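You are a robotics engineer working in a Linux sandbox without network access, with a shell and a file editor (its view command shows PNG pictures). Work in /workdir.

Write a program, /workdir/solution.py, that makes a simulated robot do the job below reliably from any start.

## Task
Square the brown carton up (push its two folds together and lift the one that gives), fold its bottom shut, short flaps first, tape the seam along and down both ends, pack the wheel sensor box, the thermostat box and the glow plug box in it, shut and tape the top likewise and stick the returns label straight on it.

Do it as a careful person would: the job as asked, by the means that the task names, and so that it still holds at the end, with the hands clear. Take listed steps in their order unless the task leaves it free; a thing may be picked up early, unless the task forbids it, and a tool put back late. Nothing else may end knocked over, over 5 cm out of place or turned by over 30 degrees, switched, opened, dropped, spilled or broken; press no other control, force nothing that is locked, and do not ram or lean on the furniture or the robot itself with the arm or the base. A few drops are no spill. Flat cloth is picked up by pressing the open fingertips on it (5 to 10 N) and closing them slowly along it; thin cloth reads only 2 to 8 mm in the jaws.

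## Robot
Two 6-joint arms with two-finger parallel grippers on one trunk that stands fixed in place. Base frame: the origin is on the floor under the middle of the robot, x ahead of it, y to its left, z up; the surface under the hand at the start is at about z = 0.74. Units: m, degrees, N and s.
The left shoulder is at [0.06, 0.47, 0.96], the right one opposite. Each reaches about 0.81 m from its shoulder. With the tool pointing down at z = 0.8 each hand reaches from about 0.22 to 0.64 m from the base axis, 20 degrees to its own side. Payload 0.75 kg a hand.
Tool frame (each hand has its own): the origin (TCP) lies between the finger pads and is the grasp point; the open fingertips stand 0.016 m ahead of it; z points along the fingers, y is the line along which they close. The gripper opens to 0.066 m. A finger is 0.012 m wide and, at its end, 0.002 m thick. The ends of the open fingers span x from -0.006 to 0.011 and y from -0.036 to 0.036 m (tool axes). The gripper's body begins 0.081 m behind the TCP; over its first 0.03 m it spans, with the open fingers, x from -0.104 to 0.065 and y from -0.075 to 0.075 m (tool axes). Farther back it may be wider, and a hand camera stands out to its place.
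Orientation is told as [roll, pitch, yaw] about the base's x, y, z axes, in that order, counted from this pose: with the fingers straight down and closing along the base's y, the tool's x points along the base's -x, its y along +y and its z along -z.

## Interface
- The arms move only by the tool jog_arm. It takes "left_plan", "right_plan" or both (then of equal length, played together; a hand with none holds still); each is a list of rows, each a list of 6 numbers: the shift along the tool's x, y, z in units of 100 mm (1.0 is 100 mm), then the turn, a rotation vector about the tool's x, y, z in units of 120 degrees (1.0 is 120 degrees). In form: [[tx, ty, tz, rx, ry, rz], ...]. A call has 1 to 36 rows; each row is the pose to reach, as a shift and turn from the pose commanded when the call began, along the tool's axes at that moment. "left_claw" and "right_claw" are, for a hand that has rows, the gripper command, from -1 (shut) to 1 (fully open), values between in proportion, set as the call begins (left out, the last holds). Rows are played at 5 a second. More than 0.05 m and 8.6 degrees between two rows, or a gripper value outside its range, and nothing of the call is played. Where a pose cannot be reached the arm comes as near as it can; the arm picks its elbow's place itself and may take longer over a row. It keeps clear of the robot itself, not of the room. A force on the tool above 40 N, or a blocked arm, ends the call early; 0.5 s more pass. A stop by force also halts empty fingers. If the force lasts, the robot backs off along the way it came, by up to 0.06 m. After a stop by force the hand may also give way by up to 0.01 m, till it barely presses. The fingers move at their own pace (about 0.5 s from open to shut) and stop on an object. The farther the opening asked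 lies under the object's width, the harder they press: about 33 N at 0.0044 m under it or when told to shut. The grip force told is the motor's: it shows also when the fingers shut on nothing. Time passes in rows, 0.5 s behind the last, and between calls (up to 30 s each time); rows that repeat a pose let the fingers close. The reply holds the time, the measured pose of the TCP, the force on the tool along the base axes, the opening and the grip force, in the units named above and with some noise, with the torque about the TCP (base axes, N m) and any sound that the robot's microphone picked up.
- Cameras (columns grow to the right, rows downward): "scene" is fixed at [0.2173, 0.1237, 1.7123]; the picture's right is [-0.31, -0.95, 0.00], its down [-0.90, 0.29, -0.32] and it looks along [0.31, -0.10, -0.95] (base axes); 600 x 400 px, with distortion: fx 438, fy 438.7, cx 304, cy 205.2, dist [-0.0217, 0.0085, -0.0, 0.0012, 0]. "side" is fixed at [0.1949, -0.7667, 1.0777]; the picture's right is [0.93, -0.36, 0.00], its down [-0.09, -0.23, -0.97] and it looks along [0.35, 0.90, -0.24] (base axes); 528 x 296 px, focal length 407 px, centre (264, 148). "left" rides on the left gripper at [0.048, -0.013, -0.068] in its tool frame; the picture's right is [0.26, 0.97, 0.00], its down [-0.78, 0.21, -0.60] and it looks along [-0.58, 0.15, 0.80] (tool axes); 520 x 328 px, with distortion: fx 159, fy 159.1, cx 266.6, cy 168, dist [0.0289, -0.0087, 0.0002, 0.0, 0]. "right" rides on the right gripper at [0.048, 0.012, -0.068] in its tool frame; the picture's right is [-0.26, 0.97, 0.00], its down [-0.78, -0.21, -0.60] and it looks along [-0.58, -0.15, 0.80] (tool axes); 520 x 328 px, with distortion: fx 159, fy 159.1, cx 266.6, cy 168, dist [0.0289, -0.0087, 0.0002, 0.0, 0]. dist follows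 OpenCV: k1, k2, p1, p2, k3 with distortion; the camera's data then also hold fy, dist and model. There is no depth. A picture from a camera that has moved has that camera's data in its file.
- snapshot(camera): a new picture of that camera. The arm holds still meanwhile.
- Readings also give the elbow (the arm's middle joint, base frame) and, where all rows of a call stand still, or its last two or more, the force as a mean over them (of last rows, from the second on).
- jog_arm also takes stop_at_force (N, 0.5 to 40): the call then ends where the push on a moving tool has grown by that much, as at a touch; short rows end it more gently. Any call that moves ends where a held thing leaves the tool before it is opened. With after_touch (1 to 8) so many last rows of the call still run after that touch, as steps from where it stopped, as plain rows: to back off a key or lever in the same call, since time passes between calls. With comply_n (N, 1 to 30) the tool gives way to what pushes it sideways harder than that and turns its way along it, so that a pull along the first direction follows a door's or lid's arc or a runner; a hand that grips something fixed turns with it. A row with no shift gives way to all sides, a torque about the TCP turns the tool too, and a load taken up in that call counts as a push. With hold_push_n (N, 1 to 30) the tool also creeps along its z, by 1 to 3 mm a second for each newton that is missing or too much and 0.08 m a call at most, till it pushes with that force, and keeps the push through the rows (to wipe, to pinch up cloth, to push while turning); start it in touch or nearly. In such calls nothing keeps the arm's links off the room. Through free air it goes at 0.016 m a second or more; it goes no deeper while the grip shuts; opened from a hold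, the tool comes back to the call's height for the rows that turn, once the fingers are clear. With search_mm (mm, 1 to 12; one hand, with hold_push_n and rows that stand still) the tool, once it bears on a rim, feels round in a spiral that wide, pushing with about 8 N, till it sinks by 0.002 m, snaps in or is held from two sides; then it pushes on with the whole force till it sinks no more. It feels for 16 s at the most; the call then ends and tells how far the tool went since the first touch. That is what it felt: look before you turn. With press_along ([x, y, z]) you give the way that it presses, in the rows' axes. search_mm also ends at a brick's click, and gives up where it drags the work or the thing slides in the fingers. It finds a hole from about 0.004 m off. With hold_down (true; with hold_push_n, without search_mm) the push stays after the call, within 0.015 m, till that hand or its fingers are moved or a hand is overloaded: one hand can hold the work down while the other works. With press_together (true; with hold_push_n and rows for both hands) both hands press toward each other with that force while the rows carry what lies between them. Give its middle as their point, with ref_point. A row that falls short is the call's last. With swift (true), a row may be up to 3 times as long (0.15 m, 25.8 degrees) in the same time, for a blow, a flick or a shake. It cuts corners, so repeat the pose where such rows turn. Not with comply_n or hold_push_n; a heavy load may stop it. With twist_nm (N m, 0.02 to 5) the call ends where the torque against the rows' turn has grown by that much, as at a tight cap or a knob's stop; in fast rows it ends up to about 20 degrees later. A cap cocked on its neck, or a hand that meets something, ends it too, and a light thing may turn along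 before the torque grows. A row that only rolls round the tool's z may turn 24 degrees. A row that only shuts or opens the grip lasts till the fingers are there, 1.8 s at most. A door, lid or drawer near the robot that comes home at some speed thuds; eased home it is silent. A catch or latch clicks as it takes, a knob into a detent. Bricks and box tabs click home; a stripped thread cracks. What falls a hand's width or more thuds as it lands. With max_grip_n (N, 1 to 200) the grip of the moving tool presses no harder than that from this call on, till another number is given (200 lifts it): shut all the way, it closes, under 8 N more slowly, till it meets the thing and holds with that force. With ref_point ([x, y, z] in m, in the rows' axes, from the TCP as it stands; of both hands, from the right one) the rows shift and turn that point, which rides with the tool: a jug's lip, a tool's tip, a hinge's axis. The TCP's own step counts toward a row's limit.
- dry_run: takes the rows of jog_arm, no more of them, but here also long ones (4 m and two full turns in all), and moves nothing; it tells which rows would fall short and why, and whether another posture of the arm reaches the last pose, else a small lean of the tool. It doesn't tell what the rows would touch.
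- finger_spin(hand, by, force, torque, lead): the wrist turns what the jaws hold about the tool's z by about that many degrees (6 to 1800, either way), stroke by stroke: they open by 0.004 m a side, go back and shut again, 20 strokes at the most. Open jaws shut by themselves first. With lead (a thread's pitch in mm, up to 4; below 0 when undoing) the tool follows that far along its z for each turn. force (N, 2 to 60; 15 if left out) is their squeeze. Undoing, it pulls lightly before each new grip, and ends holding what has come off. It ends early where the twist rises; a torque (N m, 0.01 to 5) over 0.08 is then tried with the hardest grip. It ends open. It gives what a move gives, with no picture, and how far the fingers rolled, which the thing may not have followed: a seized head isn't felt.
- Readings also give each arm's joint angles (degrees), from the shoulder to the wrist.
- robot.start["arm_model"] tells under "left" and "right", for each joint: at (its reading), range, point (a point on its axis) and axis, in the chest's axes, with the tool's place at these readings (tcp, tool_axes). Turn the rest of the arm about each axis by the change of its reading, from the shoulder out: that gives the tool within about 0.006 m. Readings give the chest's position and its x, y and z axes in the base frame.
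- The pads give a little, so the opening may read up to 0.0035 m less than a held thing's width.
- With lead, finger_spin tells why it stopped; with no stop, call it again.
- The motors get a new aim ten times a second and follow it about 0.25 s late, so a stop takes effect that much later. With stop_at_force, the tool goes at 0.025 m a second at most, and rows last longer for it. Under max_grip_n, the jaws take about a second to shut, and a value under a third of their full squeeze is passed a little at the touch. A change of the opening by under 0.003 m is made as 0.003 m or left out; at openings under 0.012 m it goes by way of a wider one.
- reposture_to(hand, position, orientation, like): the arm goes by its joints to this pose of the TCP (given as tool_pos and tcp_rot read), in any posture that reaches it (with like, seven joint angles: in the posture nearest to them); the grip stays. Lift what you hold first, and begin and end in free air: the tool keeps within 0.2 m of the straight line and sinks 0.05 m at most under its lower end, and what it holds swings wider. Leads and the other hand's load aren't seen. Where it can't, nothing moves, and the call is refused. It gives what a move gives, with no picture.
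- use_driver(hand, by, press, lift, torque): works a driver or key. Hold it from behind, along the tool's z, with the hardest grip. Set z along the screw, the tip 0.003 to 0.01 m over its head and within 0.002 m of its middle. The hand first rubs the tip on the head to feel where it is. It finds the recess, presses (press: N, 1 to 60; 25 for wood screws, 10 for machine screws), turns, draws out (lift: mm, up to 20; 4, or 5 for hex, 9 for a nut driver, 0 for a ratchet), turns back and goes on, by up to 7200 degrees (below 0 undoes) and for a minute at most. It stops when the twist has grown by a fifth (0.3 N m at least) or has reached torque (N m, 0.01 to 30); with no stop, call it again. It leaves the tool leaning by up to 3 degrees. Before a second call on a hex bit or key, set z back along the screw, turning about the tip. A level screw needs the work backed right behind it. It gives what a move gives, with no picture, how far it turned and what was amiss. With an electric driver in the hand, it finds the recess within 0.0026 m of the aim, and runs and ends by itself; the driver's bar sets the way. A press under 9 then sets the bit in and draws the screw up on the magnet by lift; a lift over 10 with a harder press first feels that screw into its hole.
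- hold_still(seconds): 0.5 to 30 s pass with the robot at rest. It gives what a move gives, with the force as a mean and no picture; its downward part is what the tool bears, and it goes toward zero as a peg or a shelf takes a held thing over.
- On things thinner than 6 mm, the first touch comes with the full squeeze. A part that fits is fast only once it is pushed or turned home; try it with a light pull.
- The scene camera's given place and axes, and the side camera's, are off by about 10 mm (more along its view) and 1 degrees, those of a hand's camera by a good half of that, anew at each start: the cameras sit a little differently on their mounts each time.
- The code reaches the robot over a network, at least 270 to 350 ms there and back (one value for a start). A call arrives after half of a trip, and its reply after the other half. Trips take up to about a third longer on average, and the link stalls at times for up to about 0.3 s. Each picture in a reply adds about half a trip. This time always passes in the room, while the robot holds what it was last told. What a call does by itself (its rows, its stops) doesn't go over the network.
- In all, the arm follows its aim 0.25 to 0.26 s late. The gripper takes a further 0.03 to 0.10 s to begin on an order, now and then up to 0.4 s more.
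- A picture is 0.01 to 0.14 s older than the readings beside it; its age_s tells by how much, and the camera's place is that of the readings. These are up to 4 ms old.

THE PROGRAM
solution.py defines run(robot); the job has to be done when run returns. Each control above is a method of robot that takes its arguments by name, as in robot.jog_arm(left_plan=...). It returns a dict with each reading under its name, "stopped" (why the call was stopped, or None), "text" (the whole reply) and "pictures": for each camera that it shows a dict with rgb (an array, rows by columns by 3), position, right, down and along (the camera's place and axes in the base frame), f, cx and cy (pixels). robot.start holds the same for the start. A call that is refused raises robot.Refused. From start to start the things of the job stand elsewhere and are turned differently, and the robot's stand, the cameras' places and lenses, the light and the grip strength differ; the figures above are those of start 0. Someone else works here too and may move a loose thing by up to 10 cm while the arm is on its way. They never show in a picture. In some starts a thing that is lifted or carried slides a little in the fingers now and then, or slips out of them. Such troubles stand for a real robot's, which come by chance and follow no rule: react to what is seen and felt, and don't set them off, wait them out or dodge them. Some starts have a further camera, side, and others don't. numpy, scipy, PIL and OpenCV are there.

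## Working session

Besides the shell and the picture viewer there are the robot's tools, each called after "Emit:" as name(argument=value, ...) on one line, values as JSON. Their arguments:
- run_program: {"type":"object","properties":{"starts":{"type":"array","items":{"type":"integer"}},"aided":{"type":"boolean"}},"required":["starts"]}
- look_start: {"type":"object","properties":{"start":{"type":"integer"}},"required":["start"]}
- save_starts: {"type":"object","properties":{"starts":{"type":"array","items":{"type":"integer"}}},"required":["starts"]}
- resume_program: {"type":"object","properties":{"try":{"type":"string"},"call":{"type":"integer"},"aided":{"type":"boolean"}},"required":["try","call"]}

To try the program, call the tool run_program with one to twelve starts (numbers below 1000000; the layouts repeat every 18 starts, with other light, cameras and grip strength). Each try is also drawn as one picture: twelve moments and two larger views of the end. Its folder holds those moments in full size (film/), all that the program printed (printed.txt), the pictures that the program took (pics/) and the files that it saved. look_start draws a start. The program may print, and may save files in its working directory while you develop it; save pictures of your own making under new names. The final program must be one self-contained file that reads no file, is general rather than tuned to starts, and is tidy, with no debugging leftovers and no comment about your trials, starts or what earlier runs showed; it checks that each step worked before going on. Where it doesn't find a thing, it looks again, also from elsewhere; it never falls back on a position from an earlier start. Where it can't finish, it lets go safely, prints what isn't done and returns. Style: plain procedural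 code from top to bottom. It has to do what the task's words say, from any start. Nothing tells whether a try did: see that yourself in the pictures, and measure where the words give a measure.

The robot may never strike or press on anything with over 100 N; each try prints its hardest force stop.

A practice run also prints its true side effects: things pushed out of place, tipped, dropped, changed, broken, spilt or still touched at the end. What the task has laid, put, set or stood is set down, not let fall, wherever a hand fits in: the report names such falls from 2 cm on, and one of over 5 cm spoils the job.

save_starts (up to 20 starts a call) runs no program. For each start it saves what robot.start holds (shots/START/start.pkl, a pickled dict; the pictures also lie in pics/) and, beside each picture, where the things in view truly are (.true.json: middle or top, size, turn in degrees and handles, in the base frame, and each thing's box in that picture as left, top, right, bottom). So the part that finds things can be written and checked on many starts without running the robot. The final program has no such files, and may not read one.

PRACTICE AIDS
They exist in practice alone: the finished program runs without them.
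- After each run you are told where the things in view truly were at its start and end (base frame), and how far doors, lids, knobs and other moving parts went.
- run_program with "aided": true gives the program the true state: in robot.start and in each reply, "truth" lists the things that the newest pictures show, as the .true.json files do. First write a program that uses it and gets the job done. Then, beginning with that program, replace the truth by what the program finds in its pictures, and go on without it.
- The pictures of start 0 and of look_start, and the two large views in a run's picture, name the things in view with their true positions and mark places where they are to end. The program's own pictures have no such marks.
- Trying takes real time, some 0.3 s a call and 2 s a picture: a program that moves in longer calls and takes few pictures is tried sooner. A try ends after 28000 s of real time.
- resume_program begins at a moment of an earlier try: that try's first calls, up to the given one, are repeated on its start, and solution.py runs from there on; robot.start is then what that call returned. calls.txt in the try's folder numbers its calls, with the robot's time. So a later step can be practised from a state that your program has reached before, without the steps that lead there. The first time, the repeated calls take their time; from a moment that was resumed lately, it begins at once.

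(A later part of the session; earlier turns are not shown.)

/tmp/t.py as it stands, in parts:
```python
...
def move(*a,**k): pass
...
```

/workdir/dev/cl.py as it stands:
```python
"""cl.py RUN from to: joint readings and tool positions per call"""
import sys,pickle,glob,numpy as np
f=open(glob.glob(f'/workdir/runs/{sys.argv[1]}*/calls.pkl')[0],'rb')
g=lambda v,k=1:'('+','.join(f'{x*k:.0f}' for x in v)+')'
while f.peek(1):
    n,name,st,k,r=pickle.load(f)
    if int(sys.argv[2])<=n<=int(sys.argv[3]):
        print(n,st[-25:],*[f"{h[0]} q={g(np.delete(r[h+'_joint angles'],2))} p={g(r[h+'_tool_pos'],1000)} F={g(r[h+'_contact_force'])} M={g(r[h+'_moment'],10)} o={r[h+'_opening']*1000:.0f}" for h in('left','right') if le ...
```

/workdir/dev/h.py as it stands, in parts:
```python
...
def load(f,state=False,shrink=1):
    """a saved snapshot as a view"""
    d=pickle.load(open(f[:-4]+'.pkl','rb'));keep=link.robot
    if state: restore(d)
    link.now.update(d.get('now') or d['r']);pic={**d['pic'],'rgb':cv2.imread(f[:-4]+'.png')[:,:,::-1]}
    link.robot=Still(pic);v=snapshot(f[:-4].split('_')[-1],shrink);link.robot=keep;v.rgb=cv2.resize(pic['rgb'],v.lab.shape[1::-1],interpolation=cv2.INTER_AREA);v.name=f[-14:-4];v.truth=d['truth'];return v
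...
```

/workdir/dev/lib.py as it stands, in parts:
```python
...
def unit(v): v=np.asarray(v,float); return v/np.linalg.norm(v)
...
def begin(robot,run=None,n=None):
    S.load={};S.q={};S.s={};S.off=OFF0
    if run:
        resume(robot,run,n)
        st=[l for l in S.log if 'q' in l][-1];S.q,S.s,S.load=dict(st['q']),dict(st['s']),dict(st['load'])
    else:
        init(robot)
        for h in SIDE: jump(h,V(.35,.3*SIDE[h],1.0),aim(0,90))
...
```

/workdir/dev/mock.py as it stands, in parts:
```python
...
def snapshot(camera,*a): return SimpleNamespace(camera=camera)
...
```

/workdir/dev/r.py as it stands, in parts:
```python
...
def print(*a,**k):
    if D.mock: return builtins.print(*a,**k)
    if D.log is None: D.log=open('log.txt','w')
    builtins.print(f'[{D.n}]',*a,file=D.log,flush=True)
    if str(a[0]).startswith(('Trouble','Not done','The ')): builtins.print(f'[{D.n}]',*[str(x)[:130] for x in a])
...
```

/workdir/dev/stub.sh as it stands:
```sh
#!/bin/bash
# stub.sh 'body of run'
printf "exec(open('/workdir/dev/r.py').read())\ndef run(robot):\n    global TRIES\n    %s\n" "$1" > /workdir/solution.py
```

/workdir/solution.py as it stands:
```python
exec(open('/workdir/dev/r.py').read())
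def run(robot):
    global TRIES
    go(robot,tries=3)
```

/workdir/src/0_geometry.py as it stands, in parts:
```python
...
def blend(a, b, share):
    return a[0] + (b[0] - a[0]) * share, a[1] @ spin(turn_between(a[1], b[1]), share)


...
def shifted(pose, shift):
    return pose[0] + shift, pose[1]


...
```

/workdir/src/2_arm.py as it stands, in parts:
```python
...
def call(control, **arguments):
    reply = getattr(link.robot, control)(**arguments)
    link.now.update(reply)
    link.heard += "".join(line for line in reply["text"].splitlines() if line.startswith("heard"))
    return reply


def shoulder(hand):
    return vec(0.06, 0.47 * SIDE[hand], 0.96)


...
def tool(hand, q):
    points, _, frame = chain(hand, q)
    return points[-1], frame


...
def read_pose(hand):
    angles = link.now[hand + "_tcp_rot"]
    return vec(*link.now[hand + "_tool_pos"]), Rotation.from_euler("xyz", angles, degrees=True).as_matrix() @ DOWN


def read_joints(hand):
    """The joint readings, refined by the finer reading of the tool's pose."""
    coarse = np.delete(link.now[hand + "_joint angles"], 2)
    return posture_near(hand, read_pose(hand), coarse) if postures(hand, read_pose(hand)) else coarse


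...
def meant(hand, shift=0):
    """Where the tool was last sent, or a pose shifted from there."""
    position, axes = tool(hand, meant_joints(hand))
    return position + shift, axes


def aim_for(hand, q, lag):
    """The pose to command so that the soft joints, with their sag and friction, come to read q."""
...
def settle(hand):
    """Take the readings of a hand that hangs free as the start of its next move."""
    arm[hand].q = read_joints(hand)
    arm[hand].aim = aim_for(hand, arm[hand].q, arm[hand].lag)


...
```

```bash
cd /workdir && cat src/3_sight.py; nproc; free -g; df -h /workdir | tail -1
```

```text
# ---------------------------------------------------------------- seeing
# Things are found by laying the outlines of their blocks on the edges in the pictures.

# Lowest and highest hue, saturation and brightness, once the bench's brown has been made neutral.
COLOURS = {"brown": ((22, 0.28, 0.08), (48, 1, 2)), "orange": ((13, 0.64, 0.07), (40, 1, 2)),
           "red": ((-15, 0.2, 0.12), (11, 1, 2)), "teal": ((160, 0.3, 0.05), (205, 1, 2)),
           "purple": ((245, 0.25, 0.1), (290, 1, 2)), "white": ((-60, 0, 0.55), (300, 0.2, 2)),
           "slate": ((170, 0.05, 0), (260, 0.7, 0.45)),
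           "dark": ((-60, 0, 0), (300, 1, 0.12)), "grey": ((-60, 0, 0), (300, 0.25, 0.55))}
BROWN = vec(1, 0.8, 0.53)
scene_fix = np.zeros(6)


def snapshot(camera, shrink=1):
    """A new picture with all that is needed to measure in it. Shrinking sharpens what is too near to be in focus."""
    picture = call("snapshot", camera=camera)["pictures"][camera]
    rgb = cv2.resize(np.float32(picture["rgb"]) / 255, None, fx=1 / shrink, fy=1 / shrink, interpolation=cv2.INTER_AREA)
    rgb = cv2.GaussianBlur(rgb, (0, 0), 0.6)
    wood = rgb[cv2.inRange(cv2.cvtColor(rgb, cv2.COLOR_RGB2HSV), (20, 0.25, 0.2), (60, 0.62, 1)) > 0]
    if wood.size > rgb.size / 20:
        gain = BROWN / np.median(wood, axis=0)
        rgb *= gain / gain[1]
    hsv = cv2.cvtColor(rgb, cv2.COLOR_RGB2HSV)
    hsv[..., 0] = (hsv[..., 0] + 60) % 360 - 60
    mount = vec(*picture["position"]), np.c_[picture["right"], picture["down"], picture["along"]]
    view = SimpleNamespace(
        camera=camera, mount=compose(inverse(read_pose(camera)), mount) if camera in SIDE else mount,
        focal=vec(picture["f"], picture.get("fy", picture["f"])) / shrink,
        centre=(vec(picture["cx"], picture["cy"]) + 0.5) / shrink - 0.5,
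        lens=picture.get("dist", [0] * 4)[:4], joints={hand: read_joints(hand) for hand in SIDE},
        lab=cv2.cvtColor(rgb.clip(0, 1), cv2.COLOR_RGB2LAB) * np.float32([1, 1.5, 1.5]),
        shows={name: np.float32(cv2.inRange(hsv, *limits) > 0) for name, limits in COLOURS.items()})
    for lettered in ("teal", "purple"):
        solid = cv2.morphologyEx(view.shows[lettered], cv2.MORPH_OPEN, np.ones((3, 3)))
        view.shows[lettered] = np.maximum(view.shows[lettered], cv2.morphologyEx(solid, cv2.MORPH_CLOSE, np.ones((13, 13))))
    arms = arms_in(view) * np.maximum(view.shows["dark"], view.shows["grey"])
    view.free = 1 - cv2.dilate(cv2.erode(arms, np.ones((3, 3))), np.ones((1 + 8 // shrink,) * 2), borderValue=1)
    return view


def eye(view):
    """The pose of the camera that took a view."""
    if view.camera not in SIDE:
        return compose(view.mount, (scene_fix[:3] / 1000, spin(scene_fix[3:])))
    fix = arm[view.camera].fix
    return compose(tool(view.camera, view.joints[view.camera] + fix[:6]),
                   (view.mount[0] + fix[6:9] / 1000, spin(fix[9:]) @ view.mount[1]))


def project(view, points):
    position, axes = eye(view)
    local = (points - position) @ axes
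    x, y = np.moveaxis(local[..., :2] / np.maximum(local[..., 2:], 1e-3), -1, 0)
    (k1, k2, p1, p2), r2 = view.lens, np.minimum(x * x + y * y, 4.5)
    gain = 1 + r2 * (k1 + r2 * k2) + 2 * np.clip(p1 * y + p2 * x, -0.1, 0.1)
    return np.stack([x * gain + p2 * r2, y * gain + p1 * r2], axis=-1) * view.focal + view.centre


def sample(image, pixels):
    """An image's values at a list or a table of pixels; 0 outside it."""
    values = np.zeros(pixels.shape[:-1] + image.shape[2:], np.float32)
    if len(pixels):
        values.flat = cv2.remap(image, np.float32(pixels).reshape(len(pixels), -1, 2), None, cv2.INTER_LINEAR)
    return values


def arms_in(view):
    """A mask of where the arms may show."""
    position, axes = eye(view)
    rows, columns = view.lab.shape[:2]
    grid = (np.dstack(np.meshgrid(np.arange(2, columns, 4), np.arange(2, rows, 4))) - view.centre) / view.focal
    rays = unit(np.dstack([grid, np.ones(grid.shape[:2])])) @ axes.T
    mask = np.zeros(grid.shape[:2], np.float32)
    for hand, q in view.joints.items():
        middles, radii = balls(hand, (q + arm[hand].fix[:6])[None])
        away = middles[0] - position
        along = np.maximum(rays @ away.T, 0)
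        spans = norm(away, axis=1)
        mask[(spans**2 - along**2 < np.minimum(radii + 0.015, spans * 0.7)**2 * (spans > radii)).any(axis=2)] = 1
    return cv2.resize(mask, (columns, rows), interpolation=cv2.INTER_NEAREST)


@cache
def edge_spots(half, sides, spacing):
    """Spots along the edges of a block: place, direction and the two faces that meet there."""
    angles = np.arange(sides) * 360 / sides
    faces = spin(Z, angles) @ X / half
    corners = spin(Z, angles - 180 / sides) @ X * half / cos(180 / sides)
    spots = []
    for k in range(sides):
        up = Z * half[2]
        edges = [(corners[k - 1] + s * up, corners[k] + s * up, s * Z / half[2]) for s in (1, -1)]
        for a, b, face in edges + [(corners[k] - up, corners[k] + up, faces[k])]:
            count = round(norm(b - a) / spacing)
            spots += [(a + (b - a) * (i + 0.5) / count, unit(b - a), faces[k - 1], face) for i in range(count)]
    return np.array(spots)


def ray_enters(position, rays, block):
    """At what multiple of their length some rays enter a block; infinite where they miss it."""
    start, steps = (position - block.middle) @ block.axes, rays @ block.axes + 1e-12
    enter = ((-np.sign(steps) * block.half - start) / steps).max(axis=1)
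    leave = ((np.sign(steps) * block.half - start) / steps).min(axis=1)
    return np.where((enter < leave) & (leave > 0), enter, np.inf)


def outline(view, name):
    """The spots where the outline of a thing should show, with the way out of it in the picture."""
    position, parts, found = eye(view)[0], blocks(name, view.joints), []
    for index, block in enumerate(parts):
        spots = edge_spots(tuple(block.half), block.sides, 0.008 if norm(position - block.middle) > 0.1 else 0.002)
        facing = spots[:, 2:] @ ((position - block.middle) @ block.axes) > 1
        spots = spots[(facing[:, 0] != facing[:, 1]) & bool(block.colour)]
        found.append((np.full(len(spots), index), spots[:, 0] / block.half, *(spots.swapaxes(0, 1)[:2] @ block.axes.T)))
    part, local, out, along = map(np.concatenate, zip(*found))
    points = np.array([block.middle for block in parts])[part] + out
    rays = points - position
    aside = unit(np.cross(rays, along))
    aside *= np.sign((aside * out).sum(axis=1, keepdims=True)) * norm(rays, axis=1, keepdims=True) / view.focal[0]
    keep = rays @ eye(view)[1][:, 2] > 0.02
    for index, block in enumerate(parts):
        parallel = np.array([abs(other.axes[:, 2] @ block.axes[:, 2]) > 0.95 for other in parts])[part]
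        behind = (ray_enters(position, rays + aside, block) - 1) * norm(rays, axis=1)
        keep &= (part == index) | (behind > 0.05 * parallel * (name == "carton"))
    for block in [block for other in things if other != name for block in blocks(other, view.joints)]:
        keep &= ray_enters(position, rays, block) > 0.995
    pixels = project(view, points)
    normals = unit((project(view, points + along * 1e-4) - pixels)[:, ::-1] * [1, -1] + 1e-12)
    normals *= np.sign((normals * (project(view, points + aside) - pixels)).sum(axis=1, keepdims=True))
    return SimpleNamespace(part=part[keep], local=local[keep], points=points[keep], pixels=pixels[keep],
                           normals=normals[keep], colours=np.array([block.colour for block in parts])[part[keep]])


def contrast(view, pixels, normals, colour):
    """How sharply a patch of a colour ends at some pixels, going along the normals."""
    across, along = (norm(sample(view.lab, pixels + step) - sample(view.lab, pixels - step), axis=-1)
                     for step in (normals * 0.7, normals[..., ::-1] * [0.7, -0.7]))
    inside, outside = (sample(view.shows[colour], pixels + normals * reach) for reach in (-1.5, 2))
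    return np.maximum(across - along, 0) * inside * (1 - 0.9 * outside * (colour != "brown")) * sample(view.free, pixels)


def belief(strength):
    return strength**2 / (strength**2 + 6)


def match(view, name, window):
    """The outline's spots that the arms leave free, each with the edge found within some pixels of it."""
    spots = outline(view, name)
    free = sample(view.free, spots.pixels) > 0.5
    spots = SimpleNamespace(**{key: values[free] for key, values in vars(spots).items()})
    offsets = np.arange(-window, window + 0.1, 0.25 if window < 5 else 1)
    pixels = spots.pixels[:, None] + spots.normals[:, None] * offsets[:, None]
    strength = np.zeros(pixels.shape[:2])
    for colour in set(spots.colours):
        own = spots.colours == colour
        strength[own] = contrast(view, pixels[own], spots.normals[own, None], colour)
    merit = belief(strength) * (strength >= maximum_filter(strength, (1, 7))) * np.exp(-(offsets / window)**2 / 2)
    spots.edges, spots.belief = pixels[np.arange(len(pixels)), merit.argmax(axis=1)], merit.max(axis=1)
    return spots


def agreement(views, name):
    """The share of a thing's outline that lies on edges. An outline that hardly shows counts for little."""
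    beliefs = np.concatenate([match(view, name, 2).belief for view in views])
    return beliefs.sum() / (len(beliefs) + 6)


def fit(views, names, unknowns, windows):
    """Adjust unknowns, pairs of an array and how far off it may be, till the outlines lie on the edges."""
    slots = [(values, i, spreads[i]) for values, spreads in unknowns for i in np.flatnonzero(spreads)]
    gone = np.zeros(len(slots))

    def misses():
        parts = [Block(*map(np.array, zip(*blocks(name, views[0].joints)))) for name in names]
        found = []
        for view, matches in zip(views, marks):
            points = [block.middle[m.part] + np.einsum("nij,nj->ni", block.axes[m.part], m.local * block.half[m.part])
                      for block, m in zip(parts, matches)]
            found.append(project(view, np.concatenate(points)))
        return ((np.concatenate(found) - edges) * normals).sum(axis=1)

    for window in windows:
        marks = [[match(view, name, window) for name in names] for view in views]
        edges, normals, beliefs = map(np.concatenate, zip(*[(m.edges, m.normals, m.belief) for row in marks for m in row]))
        now, slopes, step = misses(), [], np.zeros(len(slots))
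        for values, i, spread in slots:
            values[i] += spread / 100
            slopes.append((misses() - now) * 100)
            values[i] -= spread / 100
        slopes = np.array(slopes)
        for _ in range(12):
            weighted = slopes * 0.3 * beliefs / (1 + ((now + step @ slopes) / (window / 3))**2) / (window / 2)**2
            step = -np.linalg.solve(weighted @ slopes.T + np.eye(len(slots)), weighted @ now + gone)
        gone += step
        for (values, i, spread), part in zip(slots, step):
            values[i] += spread * part


def search(view, name, reach):
    """The three states, within a reach in x, y and yaw, in which a thing's outline best suits a view."""
    state = things[name].state
    guess = state.copy()
    size = max(norm(block.middle) + norm(block.half) for block in things[name].shape(state))
    xs, ys, yaws = (np.linspace(-limit, limit, 1 + 2 * int(limit / step + 0.5))
                    for limit, step in zip(reach, (0.007, 0.007, min(0.5 / size, 10))))
    shifts = np.stack(np.meshgrid(xs, ys, 0, indexing="ij"), axis=-1)[:, :, 0]
    grid = np.dstack(np.meshgrid(np.arange(view.lab.shape[1]), np.arange(view.lab.shape[0])))

    @cache
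    def edge_map(colour, sector):
        edges = belief(contrast(view, grid, vec(cos(sector * 20), sin(sector * 20)), colour)) + 0.3 * (1 - view.free)
        return cv2.GaussianBlur(maximum_filter(cv2.blur(np.float32(edges), (2, 2)), 3), (0, 0), 1) - np.float32(0.3)

    scores = np.zeros((len(yaws), len(xs), len(ys)))
    for score, yaw in zip(scores, yaws):
        state[YAW] = guess[YAW] + yaw
        spots, first = outline(view, name), blocks(name)[0]
        likely = sample(cv2.blur(view.shows[first.colour], (15, 15)) + 1 - view.free, project(view, first.middle + shifts)) > 0.1
        chosen = slice(None, None, 1 + len(spots.points) // 120)
        for point, normal, colour in zip(spots.points[chosen], spots.normals[chosen], spots.colours[chosen]):
            values = sample(edge_map(colour, round(heading(normal) / 20) % 18), project(view, point + shifts[likely]))
            score[likely] += values / len(spots.points[chosen])
    state[:] = guess
    peaks = np.argsort(-scores * (scores >= maximum_filter(scores, 5)), axis=None)[:3]
    return [guess + np.r_[shifts[i, j], 0, 0, yaws[k], 0 * guess[6:]] for k, i, j in zip(*np.unravel_index(peaks, scores.shape))]
2
               total        used        free      shared  buff/cache   available
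Mem:               3           0           3           0           0           3
Swap:              0           0           0
/dev/vda        252G  2.8G   79G   4% /
```

```bash
cd /workdir && grep -n "def cut_tape" -A42 runs/090_start102/solution.py | head -70; python3 dev/cl.py 091_start102 0 999 | grep -E "cut_tape|put_gun" | cut -c1-170 | head -40
```

```text
1383:def cut_tape(tail, pry):
1384-    """Tip the gun against the left wall till its blade cuts the tape, and take it away."""
1385-    link.heard = ""
1386-    for pitch in (40, 50, 57, 64, 71):
1387-        if "snap" not in link.heard:
1388-            guide_roller((WALL, -tail, 90, pitch, 0, 5, pry))
1389-    guide_roller((WALL, -tail, 90, 55, 0.04))
1390-    guide_roller((WALL, 0.05, 90, 50, 0.04), (-0.02, 0.05, 90, 75), free=True)
1391-
1392-
1393-def draw_tape(tail):
1394-    """Roll tape up the right end, along the seam and down the left end, and cut it there."""
1395-    def steadying_pose(height):
1396-        return at_carton(vec(0.07, 0.06, LID + height), pointing(-152, 48), 0.006)
1397-
1398-    begin_way("right", [roller_pose(-WALL, 0.03, -90, 95, 0.03), roller_pose(-WALL, -tail, -90, 95, 0.015)])
1399-    look("carton", ["left"])
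1400-    pry = start_tape(tail)
1401-    guide_roller((-WALL, 0, -90, 95, 0, 5, pry), (-WALL, 0.004, -80, 92, 0.003), free=True)
1402-    look_in_hand("gun", ("scene", "left"))
1403-    guide_roller((-WALL, 0.003, -75, 92, 0.003), (-WALL, 0, -40, 88, 0.005), (0.012 - WALL, 0, 0, 85, 0.004),
1404-                 (0.014 - WALL, 0, 0, 85, 0, 15), (-0.03, 0, 0, 80, 0, 15))
1405-    move({"left": meant("left", Z * 0.03)}, free=True)
1406-    move({"left": steadying_pose(0.02)}, jaws=0)
1407-    move({"left": steadying_pose(-0.012)}, step=0.005)
1408-    guide_roller((WALL, 0, 0, 78, 0, 15))
1409-    guide_roller((WALL, 0, 45, 75), (WALL, 0, 60, 70, 0.004), free=True)
1410-    look_in_hand("gun", ["scene"])
1411-    guide_roller((WALL, 0, 80, 60, 0.004), (WALL, -0.012, 90, 30, 0.004))
1412-    guide_roller(*[(WALL, z, 90, 30, 0, 6, 0.8 * pry) for z in (-0.012, -tail)])
1413-    cut_tape(tail, 0.8 * pry)
1414-    move({"left": meant("left", Z * 0.04)}, free=True)
1415-
1416-
1417-def tape_share(views, start, end, facing):
1418-    """The share of a line on the carton, given in its level axes, that is redder than the card to its sides."""
1419-    middle, axes = level_frame(things["carton"].state)
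1420-    spots = np.linspace(start, end, 20)[:, None] + np.outer([-0.014, -0.01, 0.01, 0.014, -0.039, -0.035, 0.035, 0.039], X)
1421-    points, taped = middle + spots @ axes.T, np.zeros(len(spots), bool)
1422-    for view in views:
1423-        lab = sample(view.lab, project(view, points))
1424-        redness, uncovered = lab[..., 1] / (lab[..., 0] + 16), lab[..., 2] > 6
1425-        card = redness[:, 4:][uncovered[:, 4:]]
192 seal:243>put_gun_back:124 r q=(11,54,49,-1,78,-74) p=(616,-361,821) F=(0,0,-4) M=(-0,-2,-0) o=45
418 seal:243>put_gun_back:124 r q=(11,53,51,-1,77,-74) p=(613,-362,821) F=(0,-0,-5) M=(0,-1,-0) o=45
```

```bash
cd /workdir && cat dev/h.py | head -80; cat dev/ed.py
```

```text
"""dev harness: executes src/*.py in this namespace, adds truth helpers"""
import glob,pickle,os,sys,copy,traceback,time
for _f in sorted(glob.glob('/workdir/src/*.py')): exec(compile(open(_f).read(),_f,'exec'))
np.set_printoptions(precision=4,suppress=True,linewidth=200)
V=vec
D=SimpleNamespace(n=0,truth={},seen=[],mock=False,robot=None)
def fmt(v,k=1000): return '('+','.join(f'{x*k:.0f}' for x in v)+')'
def dump():
    return dict(n=D.n,truth=D.truth,seen=D.seen,now={k:v for k,v in link.now.items() if k not in('pictures','truth')},arm=arm,scene_fix=scene_fix,
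        things={k:{**vars(t),'shape':None} for k,t in things.items()},job=globals().get('job'))
def restore(st):
    D.n=st['n'];link.now.update(st['now']);D.truth=st['truth'];D.seen=st['seen'];arm.update(st['arm']);scene_fix[:]=st['scene_fix'];things.clear()
    for k,t in st['things'].items(): things[k]=SimpleNamespace(**{'home':getattr(st.get('job'),'gun_home',None) if k=='gun' else None,**t,'shape':SHAPES[k]})
    if st.get('job'): vars(job).update(vars(st['job']))
class Still:
    def __init__(s,pic): s.pic=pic
    def snapshot(s,camera): return dict(pictures={camera:s.pic},text='')
def load(f,state=False,shrink=1):
    """a saved snapshot as a view"""
    d=pickle.load(open(f[:-4]+'.pkl','rb'));keep=link.robot
    if state: restore(d)
    link.now.update(d.get('now') or d['r']);pic={**d['pic'],'rgb':cv2.imread(f[:-4]+'.png')[:,:,::-1]}
    link.robot=Still(pic);v=snapshot(f[:-4].split('_')[-1],shrink);link.robot=keep;v.rgb=cv2.resize(pic['rgb'],v.lab.shape[1::-1],interpolation=cv2.INTER_AREA);v.name=f[-14:-4];v.truth=d['truth'];return v
def draw(v,names=None,sc=1,crop=None):
    im=cv2.resize((v.rgb[:,:,::-1]+(1-v.free[...,None])*V(40,0,0)).clip(0,255).astype(np.uint8),None,fx=sc,fy=sc,interpolation=cv2.INTER_CUBIC);P=[]
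    for n in names or things:
        m=match(v,n,2)
        for p,b in zip((m.pixels+.5)*sc-.5,m.belief): P.append(p);cv2.circle(im,(int(p[0]*8),int(p[1]*8)),6,(0,255,0) if b>.5 else (255,0,255),-1,cv2.LINE_AA,3)
    if crop:
        c=(np.min(P,0)+np.max(P,0))/2 if P else V(*im.shape[1::-1])/2;im=cv2.getRectSubPix(im,crop,tuple(c.round()+.5))
    cv2.putText(im,v.name,(3,12),0,.4,(0,255,255),1);return im
def sheet(ims,cols=3,out='/workdir/v/a.png'):
    h=max(i.shape[0] for i in ims);w=max(i.shape[1] for i in ims);M=np.zeros((-(-len(ims)//cols)*h,cols*w,3),np.uint8)
    for k,i in enumerate(ims): M[k//cols*h:k//cols*h+i.shape[0],k%cols*w:k%cols*w+i.shape[1]]=i
    cv2.imwrite(out,M)
def why(hand,poses,all=False):
    q=None;L=[]
    for i,p in enumerate(poses):
        ps=postures(hand,p)
        if not ps: L.append((-1,i,'out of reach',fmt(p[0]),round(norm(p[0]-p[1]@LINKS[5]-shoulder(hand)),3)));continue
        q=ps[0] if q is None else posture_near(hand,p,q)
        N=gapnames();g=gaps(hand,q[None])[0]+[n.startswith(('carton','bench','other')) for n in N]
        L.append((min(g.min(),min((q-LOW).min()-4,(HIGH-q).min()-4,q[2]-22,abs(q[4])-5)/100),i,fmt(p[0]),fmt(q,1),N[g.argmin()],round(g.min(),3)))
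    for l in L if all else [min(L)]: print('  ',*l[1:])
def gapnames(): return [n+str(i) for n in [*FIXTURES,*[n for n in things if not things[n].holder]] for i,b in enumerate(blocks(n))]+['base','other']
def true_state(truth,like):
    """carton state from a truth list (nan where unseen)"""
    T={t['name']:t for t in truth};s=np.full(15,np.nan)
    W=[n for n in T if n.endswith(' wall')];F=[n for n in T if 'flap' in n and('front' in n or 'back' in n)]
    for i,(e,f) in enumerate(product(('bottom','top'),('left','right','back','front'))): s[7+i]=T.get(f'brown carton {f} {e} flap',{}).get('now',np.nan)
    if W: s[6]=a=T[W[0]]['now'] if 'back' not in W[0] else 180-T[W[0]]['now']
    if W and F:
        u=-unit(V(*T[W[0]]['axis']));n=F[0];d=unit(V(*T[n]['axis']))*(1 if ('front' in n)==('bottom' in n) else -1)
        e=unit(np.cross(u,d));d=np.cross(e,u);C=[V(*T[n]['centre'])+k*(e*(.0018+.085*sin(a))-d*.085*cos(a)) for n,k in(('brown carton',1),('brown carton back wall',-1)) if n in T]
        C+=[V(*T[n]['centre'])-k*(d*(.12+.0018*sin(a))+e*.0018*cos(a)) for n,k in(('brown carton left wall',1),('brown carton right wall',-1)) if n in T]
        s[:3]=np.mean(C,0);s[5]=heading(d)-90;s[3]=np.degrees(np.arcsin(d[2]));l=u@spin(Z,s[5]);s[4]=np.degrees(np.arctan2(l[0],l[2]))
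        s[4:6]=like[4:6]+wrap(s[4:6]-like[4:6])
    return s
def fs(s): return (fmt(s[:3])+' '+' '.join(f'{x+.01:.0f}' for x in s[3:7])+' '+' '.join('/'.join(f'{x+.01:.0f}' for x in s[k]) for k in FLAPS.values())).replace('nan','?').replace('-0','0')
import glob
def rep(old,new,count=1):
    hits=[(f,open(f).read()) for f in sorted(glob.glob('/workdir/src/*.py'))]
    hits=[(f,s) for f,s in hits if old in s]
    n=sum(s.count(old) for f,s in hits)
    assert n==count or (count is None and n),(n,old)
    for f,s in hits: open(f,'w').write(s.replace(old,new))
def func(name,new):
    """replace a top-level function"""
    import re
    for f in sorted(glob.glob('/workdir/src/*.py')):
        s=open(f).read();m=re.search(rf'^def {name}\(.*?(?=^\n\n\S|\Z)',s,re.S|re.M)
        if m:
            open(f,'w').write(s[:m.start()]+(new.strip('\n')+'\n'+s[m.end():] if new else s[m.end()+2:]));return
    raise KeyError(name)
```

```bash
cd /workdir && python3 dev/cl.py 091_start102 400 420 | cut -c1-170
```

```text
400 tape:185>guide_roller:143 r q=(71,28,97,50,-48,-52) p=(362,64,1031) F=(-3,-7,-1) M=(3,1,-0) o=22
401 tape:186>guide_roller:143 r q=(75,30,90,58,-47,-69) p=(341,95,1036) F=(-1,-9,-2) M=(1,1,2) o=22
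404 tape:188>guide_roller:143 r q=(84,51,69,63,-53,-112) p=(274,182,952) F=(-1,-12,-1) M=(2,1,0) o=22
405 tape:189>guide_roller:143 r q=(84,54,71,58,-54,-114) p=(270,179,921) F=(-5,-4,1) M=(6,7,2) o=23
406 tape:165>guide_roller:143 r q=(82,49,78,56,-53,-103) p=(283,162,937) F=(-2,16,-9) M=(6,6,-0) o=23
407 tape:165>guide_roller:143 r q=(80,44,84,53,-52,-91) p=(299,140,957) F=(-1,14,-9) M=(7,4,2) o=23
408 tape:166>guide_roller:143 r q=(82,47,76,60,-52,-85) p=(289,162,963) F=(-2,-11,-2) M=(2,-0,-0) o=23
409 tape:167>guide_roller:143 r q=(72,26,93,54,-44,-77) p=(353,80,1060) F=(2,10,-8) M=(2,0,-0) o=23
410 tape:167>guide_roller:143 r q=(55,14,109,29,-37,-42) p=(438,-35,1074) F=(5,8,-8) M=(2,-0,-1) o=22
411 seal:242>draw_tape:191 l q=(33,47,60,46,72,-95) p=(465,48,894) F=(0,-0,-4) M=(-1,-1,2) o=0
412 :117>travel:341>swing:168 r q=(11,2,126,-1,-21,-38) p=(550,-372,1015) F=(9,1,-8) M=(3,-1,-0) o=22
413 ut_gun_back:118>swing:168 r q=(11,18,130,-1,-42,-39) p=(551,-372,919) F=(1,1,1) M=(1,2,-0) o=22
414 ut_gun_back:120>swing:168 r q=(11,22,111,2,-8,-42) p=(602,-365,900) F=(-8,-1,-2) M=(2,-2,-0) o=22
415 ut_gun_back:120>swing:165 r q=(11,29,98,-2,11,-44) p=(622,-359,870) F=(-8,-1,1) M=(1,0,-1) o=22
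416 ut_gun_back:120>swing:168 r q=(11,58,53,-0,70,-74) p=(614,-362,763) F=(-13,-1,-1) M=(-1,1,-0) o=22
417 gun_back:123>set_jaws:348 r q=(11,58,52,-1,70,-74) p=(615,-362,764) F=(-7,-1,3) M=(0,2,-0) o=45
418 seal:243>put_gun_back:124 r q=(11,53,51,-1,77,-74) p=(613,-362,821) F=(0,-0,-5) M=(0,-1,-0) o=45
```

```bash
cd /workdir && cat > dev/e_block.py <<'EOF'
def show(tag):
    r=link.now;h='right'
    builtins.print(tag,'q',fmt(read_joints(h),10),'p',fmt(read_pose(h)[0]),'aim',fmt(arm[h].aim[0]),'F',fmt(r[h+'_contact_force'],1),'M',fmt(r[h+'_moment'],10),'o',round(r[h+'_opening']*1000),link.heard[-30:]);link.heard=''
def body(robot):
    begin(robot);arm['right'].weight=5;arm['right'].held=np.array([[0.04,0,0,0.03]]);settle('right')
    builtins.print(robot.start['text'][-300:]);show('start')
    for c in ('scene','left','right'): link.robot.snapshot(camera=c)
    try: link.robot.snapshot(camera='side')
    except Exception: pass
    call('hold_still',seconds=1);show('held')
    for k in range(5):
        try: move({'right':meant('right',Z*.02)},step=.006);show('up')
        except Trouble as e:
            builtins.print(str(e)[:80]);show('stop');break
    for c in ('scene','left','right'): link.robot.snapshot(camera=c)
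    home=unit((shoulder('right')-meant('right')[0])*[1,1,0])
    for k in range(4):
        try: move({'right':meant('right',home*.02+Z*.005)},step=.006);show('in')
        except Trouble as e:
            builtins.print(str(e)[:80]);show('stop')
    for c in ('scene','left','right'): link.robot.snapshot(camera=c)
EOF
dev/stub.sh "exec(open('/workdir/dev/e_block.py').read(),globals());body(robot)"
```

```text
(no output)
```

Emit:
resume_program(try="090_start102", call=420, aided=true)

```text
start 102: the program ran to its end; ended at 1170 s after 20 calls; force stops 0; side effects: returns carton front top is still touched; returns gun is still touched; picture: runs/092_start102/film.png
truly, at the start (base frame, m): wheel sensor box middle [0.428, 0.38, 0.758], turned -163.0 degrees; brown carton inside top [0.435, 0.065, 0.828], turned -90.0 degrees; thermostat box middle [0.455, 0.254, 0.76], turned 81.0 degrees; glow plug box middle [0.575, 0.259, 0.754], turned -76.0 degrees; returns label middle [0.405, -0.33, 0.815], turned -90.0 degrees; brown carton left bottom flap middle [0.39, 0.1, 0.749], turned to 0.0 degrees (shut 90.0, open 0.0); brown carton front bottom flap middle [0.386, 0.065, 0.742], turned to 0.0 degrees (shut 90.0, open 0.0); brown carton left wall middle [0.48, 0.1, 0.749], turned to 2.0 degrees (shut 90.0, open 0.0); brown carton back bottom flap middle [0.386, -0.105, 0.752], turned to 0.0 degrees (shut 90.0, open 0.0); brown carton left top flap middle [0.57, 0.1, 0.749], turned to 0.0 degrees (shut 90.0, open 0.0); brown carton right bottom flap middle [0.39, -0.14, 0.745], turned to -0.0 degrees (shut 90.0, open 0.0); brown carton front top flap middle [0.574, 0.065, 0.742], turned to 0.0 degrees (shut 90.0, open 0.0);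 brown carton back wall middle [0.48, -0.105, 0.752], turned to 178.0 degrees (shut 90.0, open 0.0); label feeder middle [0.431, -0.33, 0.777], turned -90.0 degrees; brown carton back top flap middle [0.574, -0.105, 0.752], turned to 0.0 degrees (shut 90.0, open 0.0); brown carton right top flap middle [0.57, -0.14, 0.745], turned to -0.0 degrees (shut 90.0, open 0.0)
truly, at the end (base frame, m): brown carton middle [0.507, -0.009, 0.792], turned -58.0 degrees; returns label middle [0.405, -0.33, 0.815], turned -90.0 degrees; brown carton front top flap middle [0.47, -0.031, 0.843], turned to 90.2 degrees (shut 90.0, open 0.0); red tape gun middle [0.289, 0.058, 1.043], turned -59.0 degrees; brown carton left top flap middle [0.394, 0.011, 0.838], turned to 91.1 degrees (shut 90.0, open 0.0); brown carton left wall middle [0.37, 0.047, 0.792], turned to 87.8 degrees (shut 90.0, open 0.0); brown carton back top flap middle [0.399, -0.083, 0.843], turned to 90.2 degrees (shut 90.0, open 0.0); brown carton right top flap middle [0.474, -0.125, 0.839], turned to 89.9 degrees (shut 90.0, open 0.0); brown carton back wall middle [0.362, -0.105, 0.792], turned to 92.2 degrees (shut 90.0, open 0.0); brown carton right wall middle [0.498, -0.161, 0.792], turned to 87.8 degrees (shut 90.0, open 0.0); label feeder middle [0.431, -0.33, 0.777], turned -90.0 degrees; carton leaflet middle [0.849, -0.04, 0.873], turned -90.0 degrees
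truly, parts that move: brown carton left bottom flap turns from 90 (shut) to 0 (open) degrees: 0 at the start, -0.7 to 153 on the way, 89.7 at the end; brown carton front bottom flap turns from 90 (shut) to 0 (open) degrees: 0 at the start, -1.1 to 90.3 on the way, 90 at the end; brown carton left wall turns from 90 (shut) to 0 (open) degrees: 2 at the start, 2 to 135 on the way, 87.8 at the end; brown carton back bottom flap turns from 90 (shut) to 0 (open) degrees: 0 at the start, -0.7 to 90.3 on the way, 90 at the end; brown carton left top flap turns from 90 (shut) to 0 (open) degrees: 0 at the start, 0 to 149.7 on the way, 91.1 at the end; brown carton right bottom flap turns from 90 (shut) to 0 (open) degrees: -0 at the start, -0.2 to 146.6 on the way, 89.7 at the end; brown carton front top flap turns from 90 (shut) to 0 (open) degrees: 0 at the start, -0.5 to 90.2 on the way, 90.2 at the end; brown carton back wall turns from 90 (shut) to 0 (open) degrees: 178 at the start, 45 to 178 on the way, 92.2 at the end

right_finger_force: 33.1
right_joint angles: [81.3, 50.8, 0.0, 68.8, 61.4, -55.3, -88.2]
right_elbow: [0.101, -0.2031, 1.1039]
right joints allow a turn about the tool's z of: [260.0, -80.0]
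chest position: [-0.0, -0.0001, 0.96]
chest axes: [[1.0, 0.0, 0.0001], [0.0, 1.0, 0.0], [-0.0001, 0.0, 1.0]]
start q (813,508,688,614,-552,-881) p (304,169,968) aim (304,169,1001) F (-2,-11,-1) M (0,1,2) o 23 
held q (813,508,687,614,-553,-881) p (304,169,968) aim (304,169,1001) F (-2,-11,-1) M (1,1,2) o 23 
up q (813,505,679,633,-543,-904) p (305,171,971) aim (303,168,1041) F (2,3,-11) M (2,-1,-0) o 23 
up q (815,485,675,650,-532,-930) p (303,172,991) aim (303,166,1062) F (0,2,-9) M (3,-0,-1) o 23 
up q (815,467,668,668,-522,-958) p (303,172,1011) aim (303,165,1082) F (0,2,-10) M (2,-1,-1) o 23 
up q (815,452,657,687,-511,-989) p (303,173,1031) aim (303,163,1102) F (0,2,-9) M (2,-0,-1) o 23 
up q (815,437,643,709,-502,-1024) p (303,174,1051) aim (302,162,1122) F (-0,2,-9) M (2,-0,-1) o 23 
in q (819,392,720,683,-518,-989) p (296,155,1056) aim (294,142,1117) F (2,15,-7) M (2,2,2) o 23 
in q (824,352,785,668,-532,-962) p (289,136,1061) aim (287,123,1120) F (2,14,-6) M (1,2,1) o 23 
in q (831,311,844,659,-547,-943) p (281,117,1067) aim (280,104,1122) F (2,12,-7) M (1,3,1) o 23 
in q (836,273,898,654,-556,-932) p (274,99,1073) aim (273,86,1125) F (2,11,-6) M (1,2,2) o 23
```

```bash
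cd /workdir && cat > dev/e_block.py <<'EOF'
def show(tag):
    r=link.now;h='right'
    builtins.print(tag,'q',fmt(read_joints(h)[1:3],10),'p',fmt(read_pose(h)[0]),'err',fmt(arm[h].aim[0]-read_pose(h)[0]),'F',fmt(r[h+'_contact_force'],1),link.heard[-30:]);link.heard=''
def body(robot):
    begin(robot);arm['right'].weight=5;arm['right'].held=np.array([[0.04,0,0,0.03]]);arm['right'].lag[:3]=1,1,-1;settle('right')
    move({'right':meant('right',Z*.04)},step=.006,free=True);show('up')
    home=unit((shoulder('right')-meant('right')[0])*[1,1,0])
    base=meant('right')
    for out,step in ((0,.006),(0,.012),(0,.025),(.015,.003),(.015,.006),(.015,.012),(-.03,.012),(-.03,.025),(-.03,.045),(-.08,.025),(-.08,.045)):
        try:
            move({'right':shifted(base,-home*out)},step=.004,free=True)
            move({'right':shifted(base,-home*out+Z*.08)},step=step);show(f'ok {out} {step}')
        except Trouble as e:
            builtins.print(str(e)[:60]);arm['right'].lag[1:3]=1;settle('right');show(f'stop {out} {step}')
EOF
```

```text
(no output)
```

Emit:
resume_program(try="090_start102", call=420)

```text
start 102: the program crashed; ended at 1151 s after 1 calls; force stops 0; side effects: returns carton front top is still touched; returns gun is still touched; picture: runs/093_start102/film.png
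truly, at the start (base frame, m): wheel sensor box middle [0.428, 0.38, 0.758], turned -163.0 degrees; brown carton inside top [0.435, 0.065, 0.828], turned -90.0 degrees; thermostat box middle [0.455, 0.254, 0.76], turned 81.0 degrees; glow plug box middle [0.575, 0.259, 0.754], turned -76.0 degrees; returns label middle [0.405, -0.33, 0.815], turned -90.0 degrees; brown carton left bottom flap middle [0.39, 0.1, 0.749], turned to 0.0 degrees (shut 90.0, open 0.0); brown carton front bottom flap middle [0.386, 0.065, 0.742], turned to 0.0 degrees (shut 90.0, open 0.0); brown carton left wall middle [0.48, 0.1, 0.749], turned to 2.0 degrees (shut 90.0, open 0.0); brown carton back bottom flap middle [0.386, -0.105, 0.752], turned to 0.0 degrees (shut 90.0, open 0.0); brown carton left top flap middle [0.57, 0.1, 0.749], turned to 0.0 degrees (shut 90.0, open 0.0); brown carton right bottom flap middle [0.39, -0.14, 0.745], turned to -0.0 degrees (shut 90.0, open 0.0); brown carton front top flap middle [0.574, 0.065, 0.742], turned to 0.0 degrees (shut 90.0, open 0.0); brown carton back wall middle [0.48, -0.105, 0.752], turned to 178.0 degrees (shut 90.0, open 0.0); label feeder middle [0.431, -0.33, 0.777], turned -90.0 degrees; brown carton back top flap middle [0.574, -0.105, 0.752], turned to 0.0 degrees (shut 90.0, open 0.0); brown carton right top flap middle [0.57, -0.14, 0.745], turned to -0.0 degrees (shut 90.0, open 0.0)
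truly, at the end (base frame, m): brown carton middle [0.507, -0.009, 0.792], turned -58.0 degrees; returns label middle [0.405, -0.33, 0.815], turned -90.0 degrees; brown carton front top flap middle [0.47, -0.031, 0.843], turned to 90.2 degrees (shut 90.0, open 0.0); red tape gun middle [0.318, 0.13, 0.933], turned -64.0 degrees; brown carton left top flap middle [0.394, 0.011, 0.838], turned to 91.1 degrees (shut 90.0, open 0.0); brown carton left wall middle [0.37, 0.047, 0.792], turned to 87.8 degrees (shut 90.0, open 0.0); brown carton back top flap middle [0.399, -0.083, 0.843], turned to 90.2 degrees (shut 90.0, open 0.0); brown carton right top flap middle [0.474, -0.125, 0.839], turned to 90.0 degrees (shut 90.0, open 0.0); brown carton back wall middle [0.362, -0.105, 0.792], turned to 92.2 degrees (shut 90.0, open 0.0); brown carton right wall middle [0.498, -0.161, 0.792], turned to 87.8 degrees (shut 90.0, open 0.0); label feeder middle [0.431, -0.33, 0.777], turned -90.0 degrees; carton leaflet middle [0.849, -0.04, 0.873], turned -90.0 degrees
truly, parts that move: brown carton left bottom flap turns from 90 (shut) to 0 (open) degrees: 0 at the start, 0 to 0 on the way, 0 at the end; brown carton front bottom flap turns from 90 (shut) to 0 (open) degrees: 0 at the start, 0 to 0 on the way, 0 at the end; brown carton left wall turns from 90 (shut) to 0 (open) degrees: 2 at the start, 2 to 87.8 on the way, 87.8 at the end; brown carton back bottom flap turns from 90 (shut) to 0 (open) degrees: 0 at the start, 0 to 0 on the way, 0 at the end; brown carton left top flap turns from 90 (shut) to 0 (open) degrees: 0 at the start, 0 to 91.1 on the way, 91.1 at the end; brown carton right bottom flap turns from 90 (shut) to 0 (open) degrees: -0 at the start, -0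 to -0 on the way, -0 at the end; brown carton front top flap turns from 90 (shut) to 0 (open) degrees: 0 at the start, 0 to 90.2 on the way, 90.2 at the end; brown carton back wall turns from 90 (shut) to 0 (open) degrees: 178 at the start, 92.2 to 178 on the way, 92.2 at the end
Traceback (most recent call last):
  File "solution.py", line 4, in run
    exec(open('/workdir/dev/e_block.py').read(),globals());body(robot)
                                                           ~~~~^^^^^^^
  File "<string>", line 6, in body
  File "/workdir/src/2_arm.py", line 189, in move
    follow({hand: path[1:] + path[-1:] * pause for hand, path in paths.items()}, **options)
    ~~~~~~^^^^^^^^^^^^^^^^^^^^^^^^^^^^^^^^^^^^^^^^^^^^^^^^^^^^^^^^^^^^^^^^^^^^^^^^^^^^^^^^^
  File "/workdir/src/2_arm.py", line 152, in follow
    raise Trouble(reply["stopped"] or "a move fell short")
<run_path>.Trouble: stopped in row 7 (right hand): the arm was blocked; the commanded pose is now the measured one
```

```bash
cd /workdir && cat > dev/e_block.py <<'EOF'
def show(tag):
    r=link.now;h='right'
    builtins.print(tag,'q',fmt(read_joints(h)[1:3],1),'z',fmt(read_pose(h)[0][2:]),'err',round(1000*norm(arm[h].aim[0]-read_pose(h)[0])),'F',fmt(r[h+'_contact_force'],1),link.heard[-30:]);link.heard=''
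def body(robot):
    begin(robot);arm['right'].weight=5;arm['right'].held=np.array([[0.04,0,0,0.03]]);arm['right'].lag[:3]=1,1,-1;settle('right')
    for k in range(2): move({'right':meant('right',Z*.02)},step=.006,free=True);show('up')
    home=unit((shoulder('right')-meant('right')[0])*[1,1,0])
    base=meant('right')
    for out,step,n in ((0,.006,5),(0,.006,6),(0,.012,4),(0,.025,3),(0,.025,4),(-.02,.006,12),(-.04,.006,12),(-.06,.006,12),(-.08,.006,12),(-.06,.015,8),(-.09,.015,8),(-.12,.015,8)):
        try:
            for k in range(4): move({'right':blend(meant('right'),shifted(base,-home*out+Z*.03*(out<-.03)),1/(4-k))},step=.015,free=True)
            q=arm['right'].q;pred=norm(aim_for('right',q,V(0,-1,-1,0,0,0))[0]-tool('right',q)[0])*1000
            move({'right':meant('right',Z*(step*n-1e-4))},step=step);show(f'ok {out} {step} {n} pred {pred:.0f}')
        except Trouble as e:
            arm['right'].lag[1:3]=1;settle('right');show(f'{str(e)[:18]} {str(e)[34:45]} {out} {step} {n} pred {pred:.0f}')
EOF
```

```text
(no output)
```

Emit:
resume_program(try="090_start102", call=420)

```text
start 102: the program crashed; ended at 1152 s after 2 calls; force stops 0; side effects: returns carton front top is still touched; returns gun is still touched; picture: runs/094_start102/film.png
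truly, at the start (base frame, m): wheel sensor box middle [0.428, 0.38, 0.758], turned -163.0 degrees; brown carton inside top [0.435, 0.065, 0.828], turned -90.0 degrees; thermostat box middle [0.455, 0.254, 0.76], turned 81.0 degrees; glow plug box middle [0.575, 0.259, 0.754], turned -76.0 degrees; returns label middle [0.405, -0.33, 0.815], turned -90.0 degrees; brown carton left bottom flap middle [0.39, 0.1, 0.749], turned to 0.0 degrees (shut 90.0, open 0.0); brown carton front bottom flap middle [0.386, 0.065, 0.742], turned to 0.0 degrees (shut 90.0, open 0.0); brown carton left wall middle [0.48, 0.1, 0.749], turned to 2.0 degrees (shut 90.0, open 0.0); brown carton back bottom flap middle [0.386, -0.105, 0.752], turned to 0.0 degrees (shut 90.0, open 0.0); brown carton left top flap middle [0.57, 0.1, 0.749], turned to 0.0 degrees (shut 90.0, open 0.0); brown carton right bottom flap middle [0.39, -0.14, 0.745], turned to -0.0 degrees (shut 90.0, open 0.0); brown carton front top flap middle [0.574, 0.065, 0.742], turned to 0.0 degrees (shut 90.0, open 0.0); brown carton back wall middle [0.48, -0.105, 0.752], turned to 178.0 degrees (shut 90.0, open 0.0); label feeder middle [0.431, -0.33, 0.777], turned -90.0 degrees; brown carton back top flap middle [0.574, -0.105, 0.752], turned to 0.0 degrees (shut 90.0, open 0.0); brown carton right top flap middle [0.57, -0.14, 0.745], turned to -0.0 degrees (shut 90.0, open 0.0)
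truly, at the end (base frame, m): brown carton middle [0.507, -0.009, 0.792], turned -58.0 degrees; returns label middle [0.405, -0.33, 0.815], turned -90.0 degrees; brown carton front top flap middle [0.47, -0.031, 0.843], turned to 90.2 degrees (shut 90.0, open 0.0); red tape gun middle [0.317, 0.13, 0.933], turned -64.0 degrees; brown carton left top flap middle [0.394, 0.011, 0.838], turned to 91.1 degrees (shut 90.0, open 0.0); brown carton left wall middle [0.37, 0.047, 0.792], turned to 87.8 degrees (shut 90.0, open 0.0); brown carton back top flap middle [0.399, -0.083, 0.843], turned to 90.2 degrees (shut 90.0, open 0.0); brown carton right top flap middle [0.474, -0.125, 0.839], turned to 90.0 degrees (shut 90.0, open 0.0); brown carton back wall middle [0.362, -0.105, 0.792], turned to 92.2 degrees (shut 90.0, open 0.0); brown carton right wall middle [0.498, -0.161, 0.792], turned to 87.8 degrees (shut 90.0, open 0.0); label feeder middle [0.431, -0.33, 0.777], turned -90.0 degrees; carton leaflet middle [0.849, -0.04, 0.873], turned -90.0 degrees
truly, parts that move: brown carton left bottom flap turns from 90 (shut) to 0 (open) degrees: 0 at the start, 0 to 0 on the way, 0 at the end; brown carton front bottom flap turns from 90 (shut) to 0 (open) degrees: 0 at the start, 0 to 0 on the way, 0 at the end; brown carton left wall turns from 90 (shut) to 0 (open) degrees: 2 at the start, 2 to 87.8 on the way, 87.8 at the end; brown carton back bottom flap turns from 90 (shut) to 0 (open) degrees: 0 at the start, 0 to 0 on the way, 0 at the end; brown carton left top flap turns from 90 (shut) to 0 (open) degrees: 0 at the start, 0 to 91.1 on the way, 91.1 at the end; brown carton right bottom flap turns from 90 (shut) to 0 (open) degrees: -0 at the start, -0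 to -0 on the way, -0 at the end; brown carton front top flap turns from 90 (shut) to 0 (open) degrees: 0 at the start, 0 to 90.2 on the way, 90.2 at the end; brown carton back wall turns from 90 (shut) to 0 (open) degrees: 178 at the start, 92.2 to 178 on the way, 92.2 at the end
up q (51,68) z (965) err 54 F (2,9,-13) 
Traceback (most recent call last):
  File "solution.py", line 4, in run
    exec(open('/workdir/dev/e_block.py').read(),globals());body(robot)
                                                           ~~~~^^^^^^^
  File "<string>", line 6, in body
  File "/workdir/src/2_arm.py", line 189, in move
    follow({hand: path[1:] + path[-1:] * pause for hand, path in paths.items()}, **options)
    ~~~~~~^^^^^^^^^^^^^^^^^^^^^^^^^^^^^^^^^^^^^^^^^^^^^^^^^^^^^^^^^^^^^^^^^^^^^^^^^^^^^^^^^
  File "/workdir/src/2_arm.py", line 152, in follow
    raise Trouble(reply["stopped"] or "a move fell short")
<run_path>.Trouble: stopped in row 4 (right hand): the arm was blocked; the commanded pose is now the measured one
```

```bash
cd /workdir && python3 - <<'EOF'
import pickle,numpy as np
np.set_printoptions(precision=3,suppress=True,linewidth=200)
for run in ('092','093','094'):
    f=open(f'runs/{run}_start102/calls.pkl','rb');k=0
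    while f.peek(1) and k<4:
        n,name,st,a,r=pickle.load(f);k+=1
        print(run,n,name,r['time_s'],np.delete(r['right_joint angles'],2),r['right_tool_pos'],r['right_contact_force'],r['right_moment'])
        if 'right_plan' in a: print('   rows',[round(np.linalg.norm(x[:3])*100) for x in a['right_plan']],[round(np.linalg.norm(x[3:])*120,1) for x in a['right_plan']])
        print('   ',[l for l in r['text'].split('\n') if not l.startswith(('time_s','left_','right_','chest','left joints','right joints'))])
EOF
```

```text
092 5 hold_still 1152.3 [ 81.3  50.8  68.8  61.5 -55.3 -88.2] [0.304, 0.1691, 0.9677] [-1.6, -11.4, -0.7] [0.09, 0.1, 0.2]
    []
092 6 jog_arm 1154.0 [ 81.3  50.4  68.   63.3 -54.2 -90.4] [0.3046, 0.1708, 0.9711] [2.4, 2.7, -10.7] [0.24, -0.06, -0.04]
   rows [21, 26, 33, 41] [np.float64(1.2), np.float64(1.3), np.float64(1.5), np.float64(1.8)]
    []
092 7 jog_arm 1155.6 [ 81.5  48.5  67.5  65.1 -53.3 -93.1] [0.303, 0.1719, 0.9912] [0.2, 1.7, -9.3] [0.26, -0.03, -0.14]
   rows [5, 10, 15, 20] [np.float64(0.0), np.float64(0.0), np.float64(0.0), np.float64(0.0)]
    []
092 8 jog_arm 1157.2 [ 81.5  46.7  66.7  66.9 -52.2 -95.9] [0.303, 0.1723, 1.0108] [0.4, 1.6, -9.7] [0.25, -0.06, -0.1]
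   rows [5, 10, 15, 20] [np.float64(0.0), np.float64(0.0), np.float64(0.0), np.float64(0.0)]
    []
093 1 jog_arm 1151.2 [ 81.3  50.7  67.9  65.2 -53.3 -92.4] [0.3046, 0.1709, 0.962] [0.7, 3.1, -2.2] [0.18, 0.01, 0.03]
   rows [40, 46, 51, 57, 63, 69, 74] [np.float64(2.7), np.float64(2.7), np.float64(2.7), np.float64(2.7), np.float64(2.7), np.float64(2.7), np.float64(2.7)]
    ['stops so far: 1', 'stopped in row 7 (right hand): the arm was blocked; the commanded pose is now the measured one']
094 1 jog_arm 1150.3 [ 81.3  50.7  68.3  63.6 -54.3 -90.5] [0.3044, 0.17, 0.9646] [1.8, 8.7, -13.4] [0.27, -0.05, -0.06]
   rows [39, 44, 49, 54] [np.float64(2.7), np.float64(2.7), np.float64(2.7), np.float64(2.7)]
    []
094 2 jog_arm 1152.3 [ 81.5  50.7  67.8  65.3 -53.4 -92.6] [0.3033, 0.1711, 0.9627] [0.4, 3.1, -1.9] [0.16, 0.08, 0.06]
   rows [5, 10, 15, 20] [np.float64(0.0), np.float64(0.0), np.float64(0.0), np.float64(0.0)]
    ['stops so far: 1', 'stopped in row 4 (right hand): the arm was blocked; the commanded pose is now the measured one']
```

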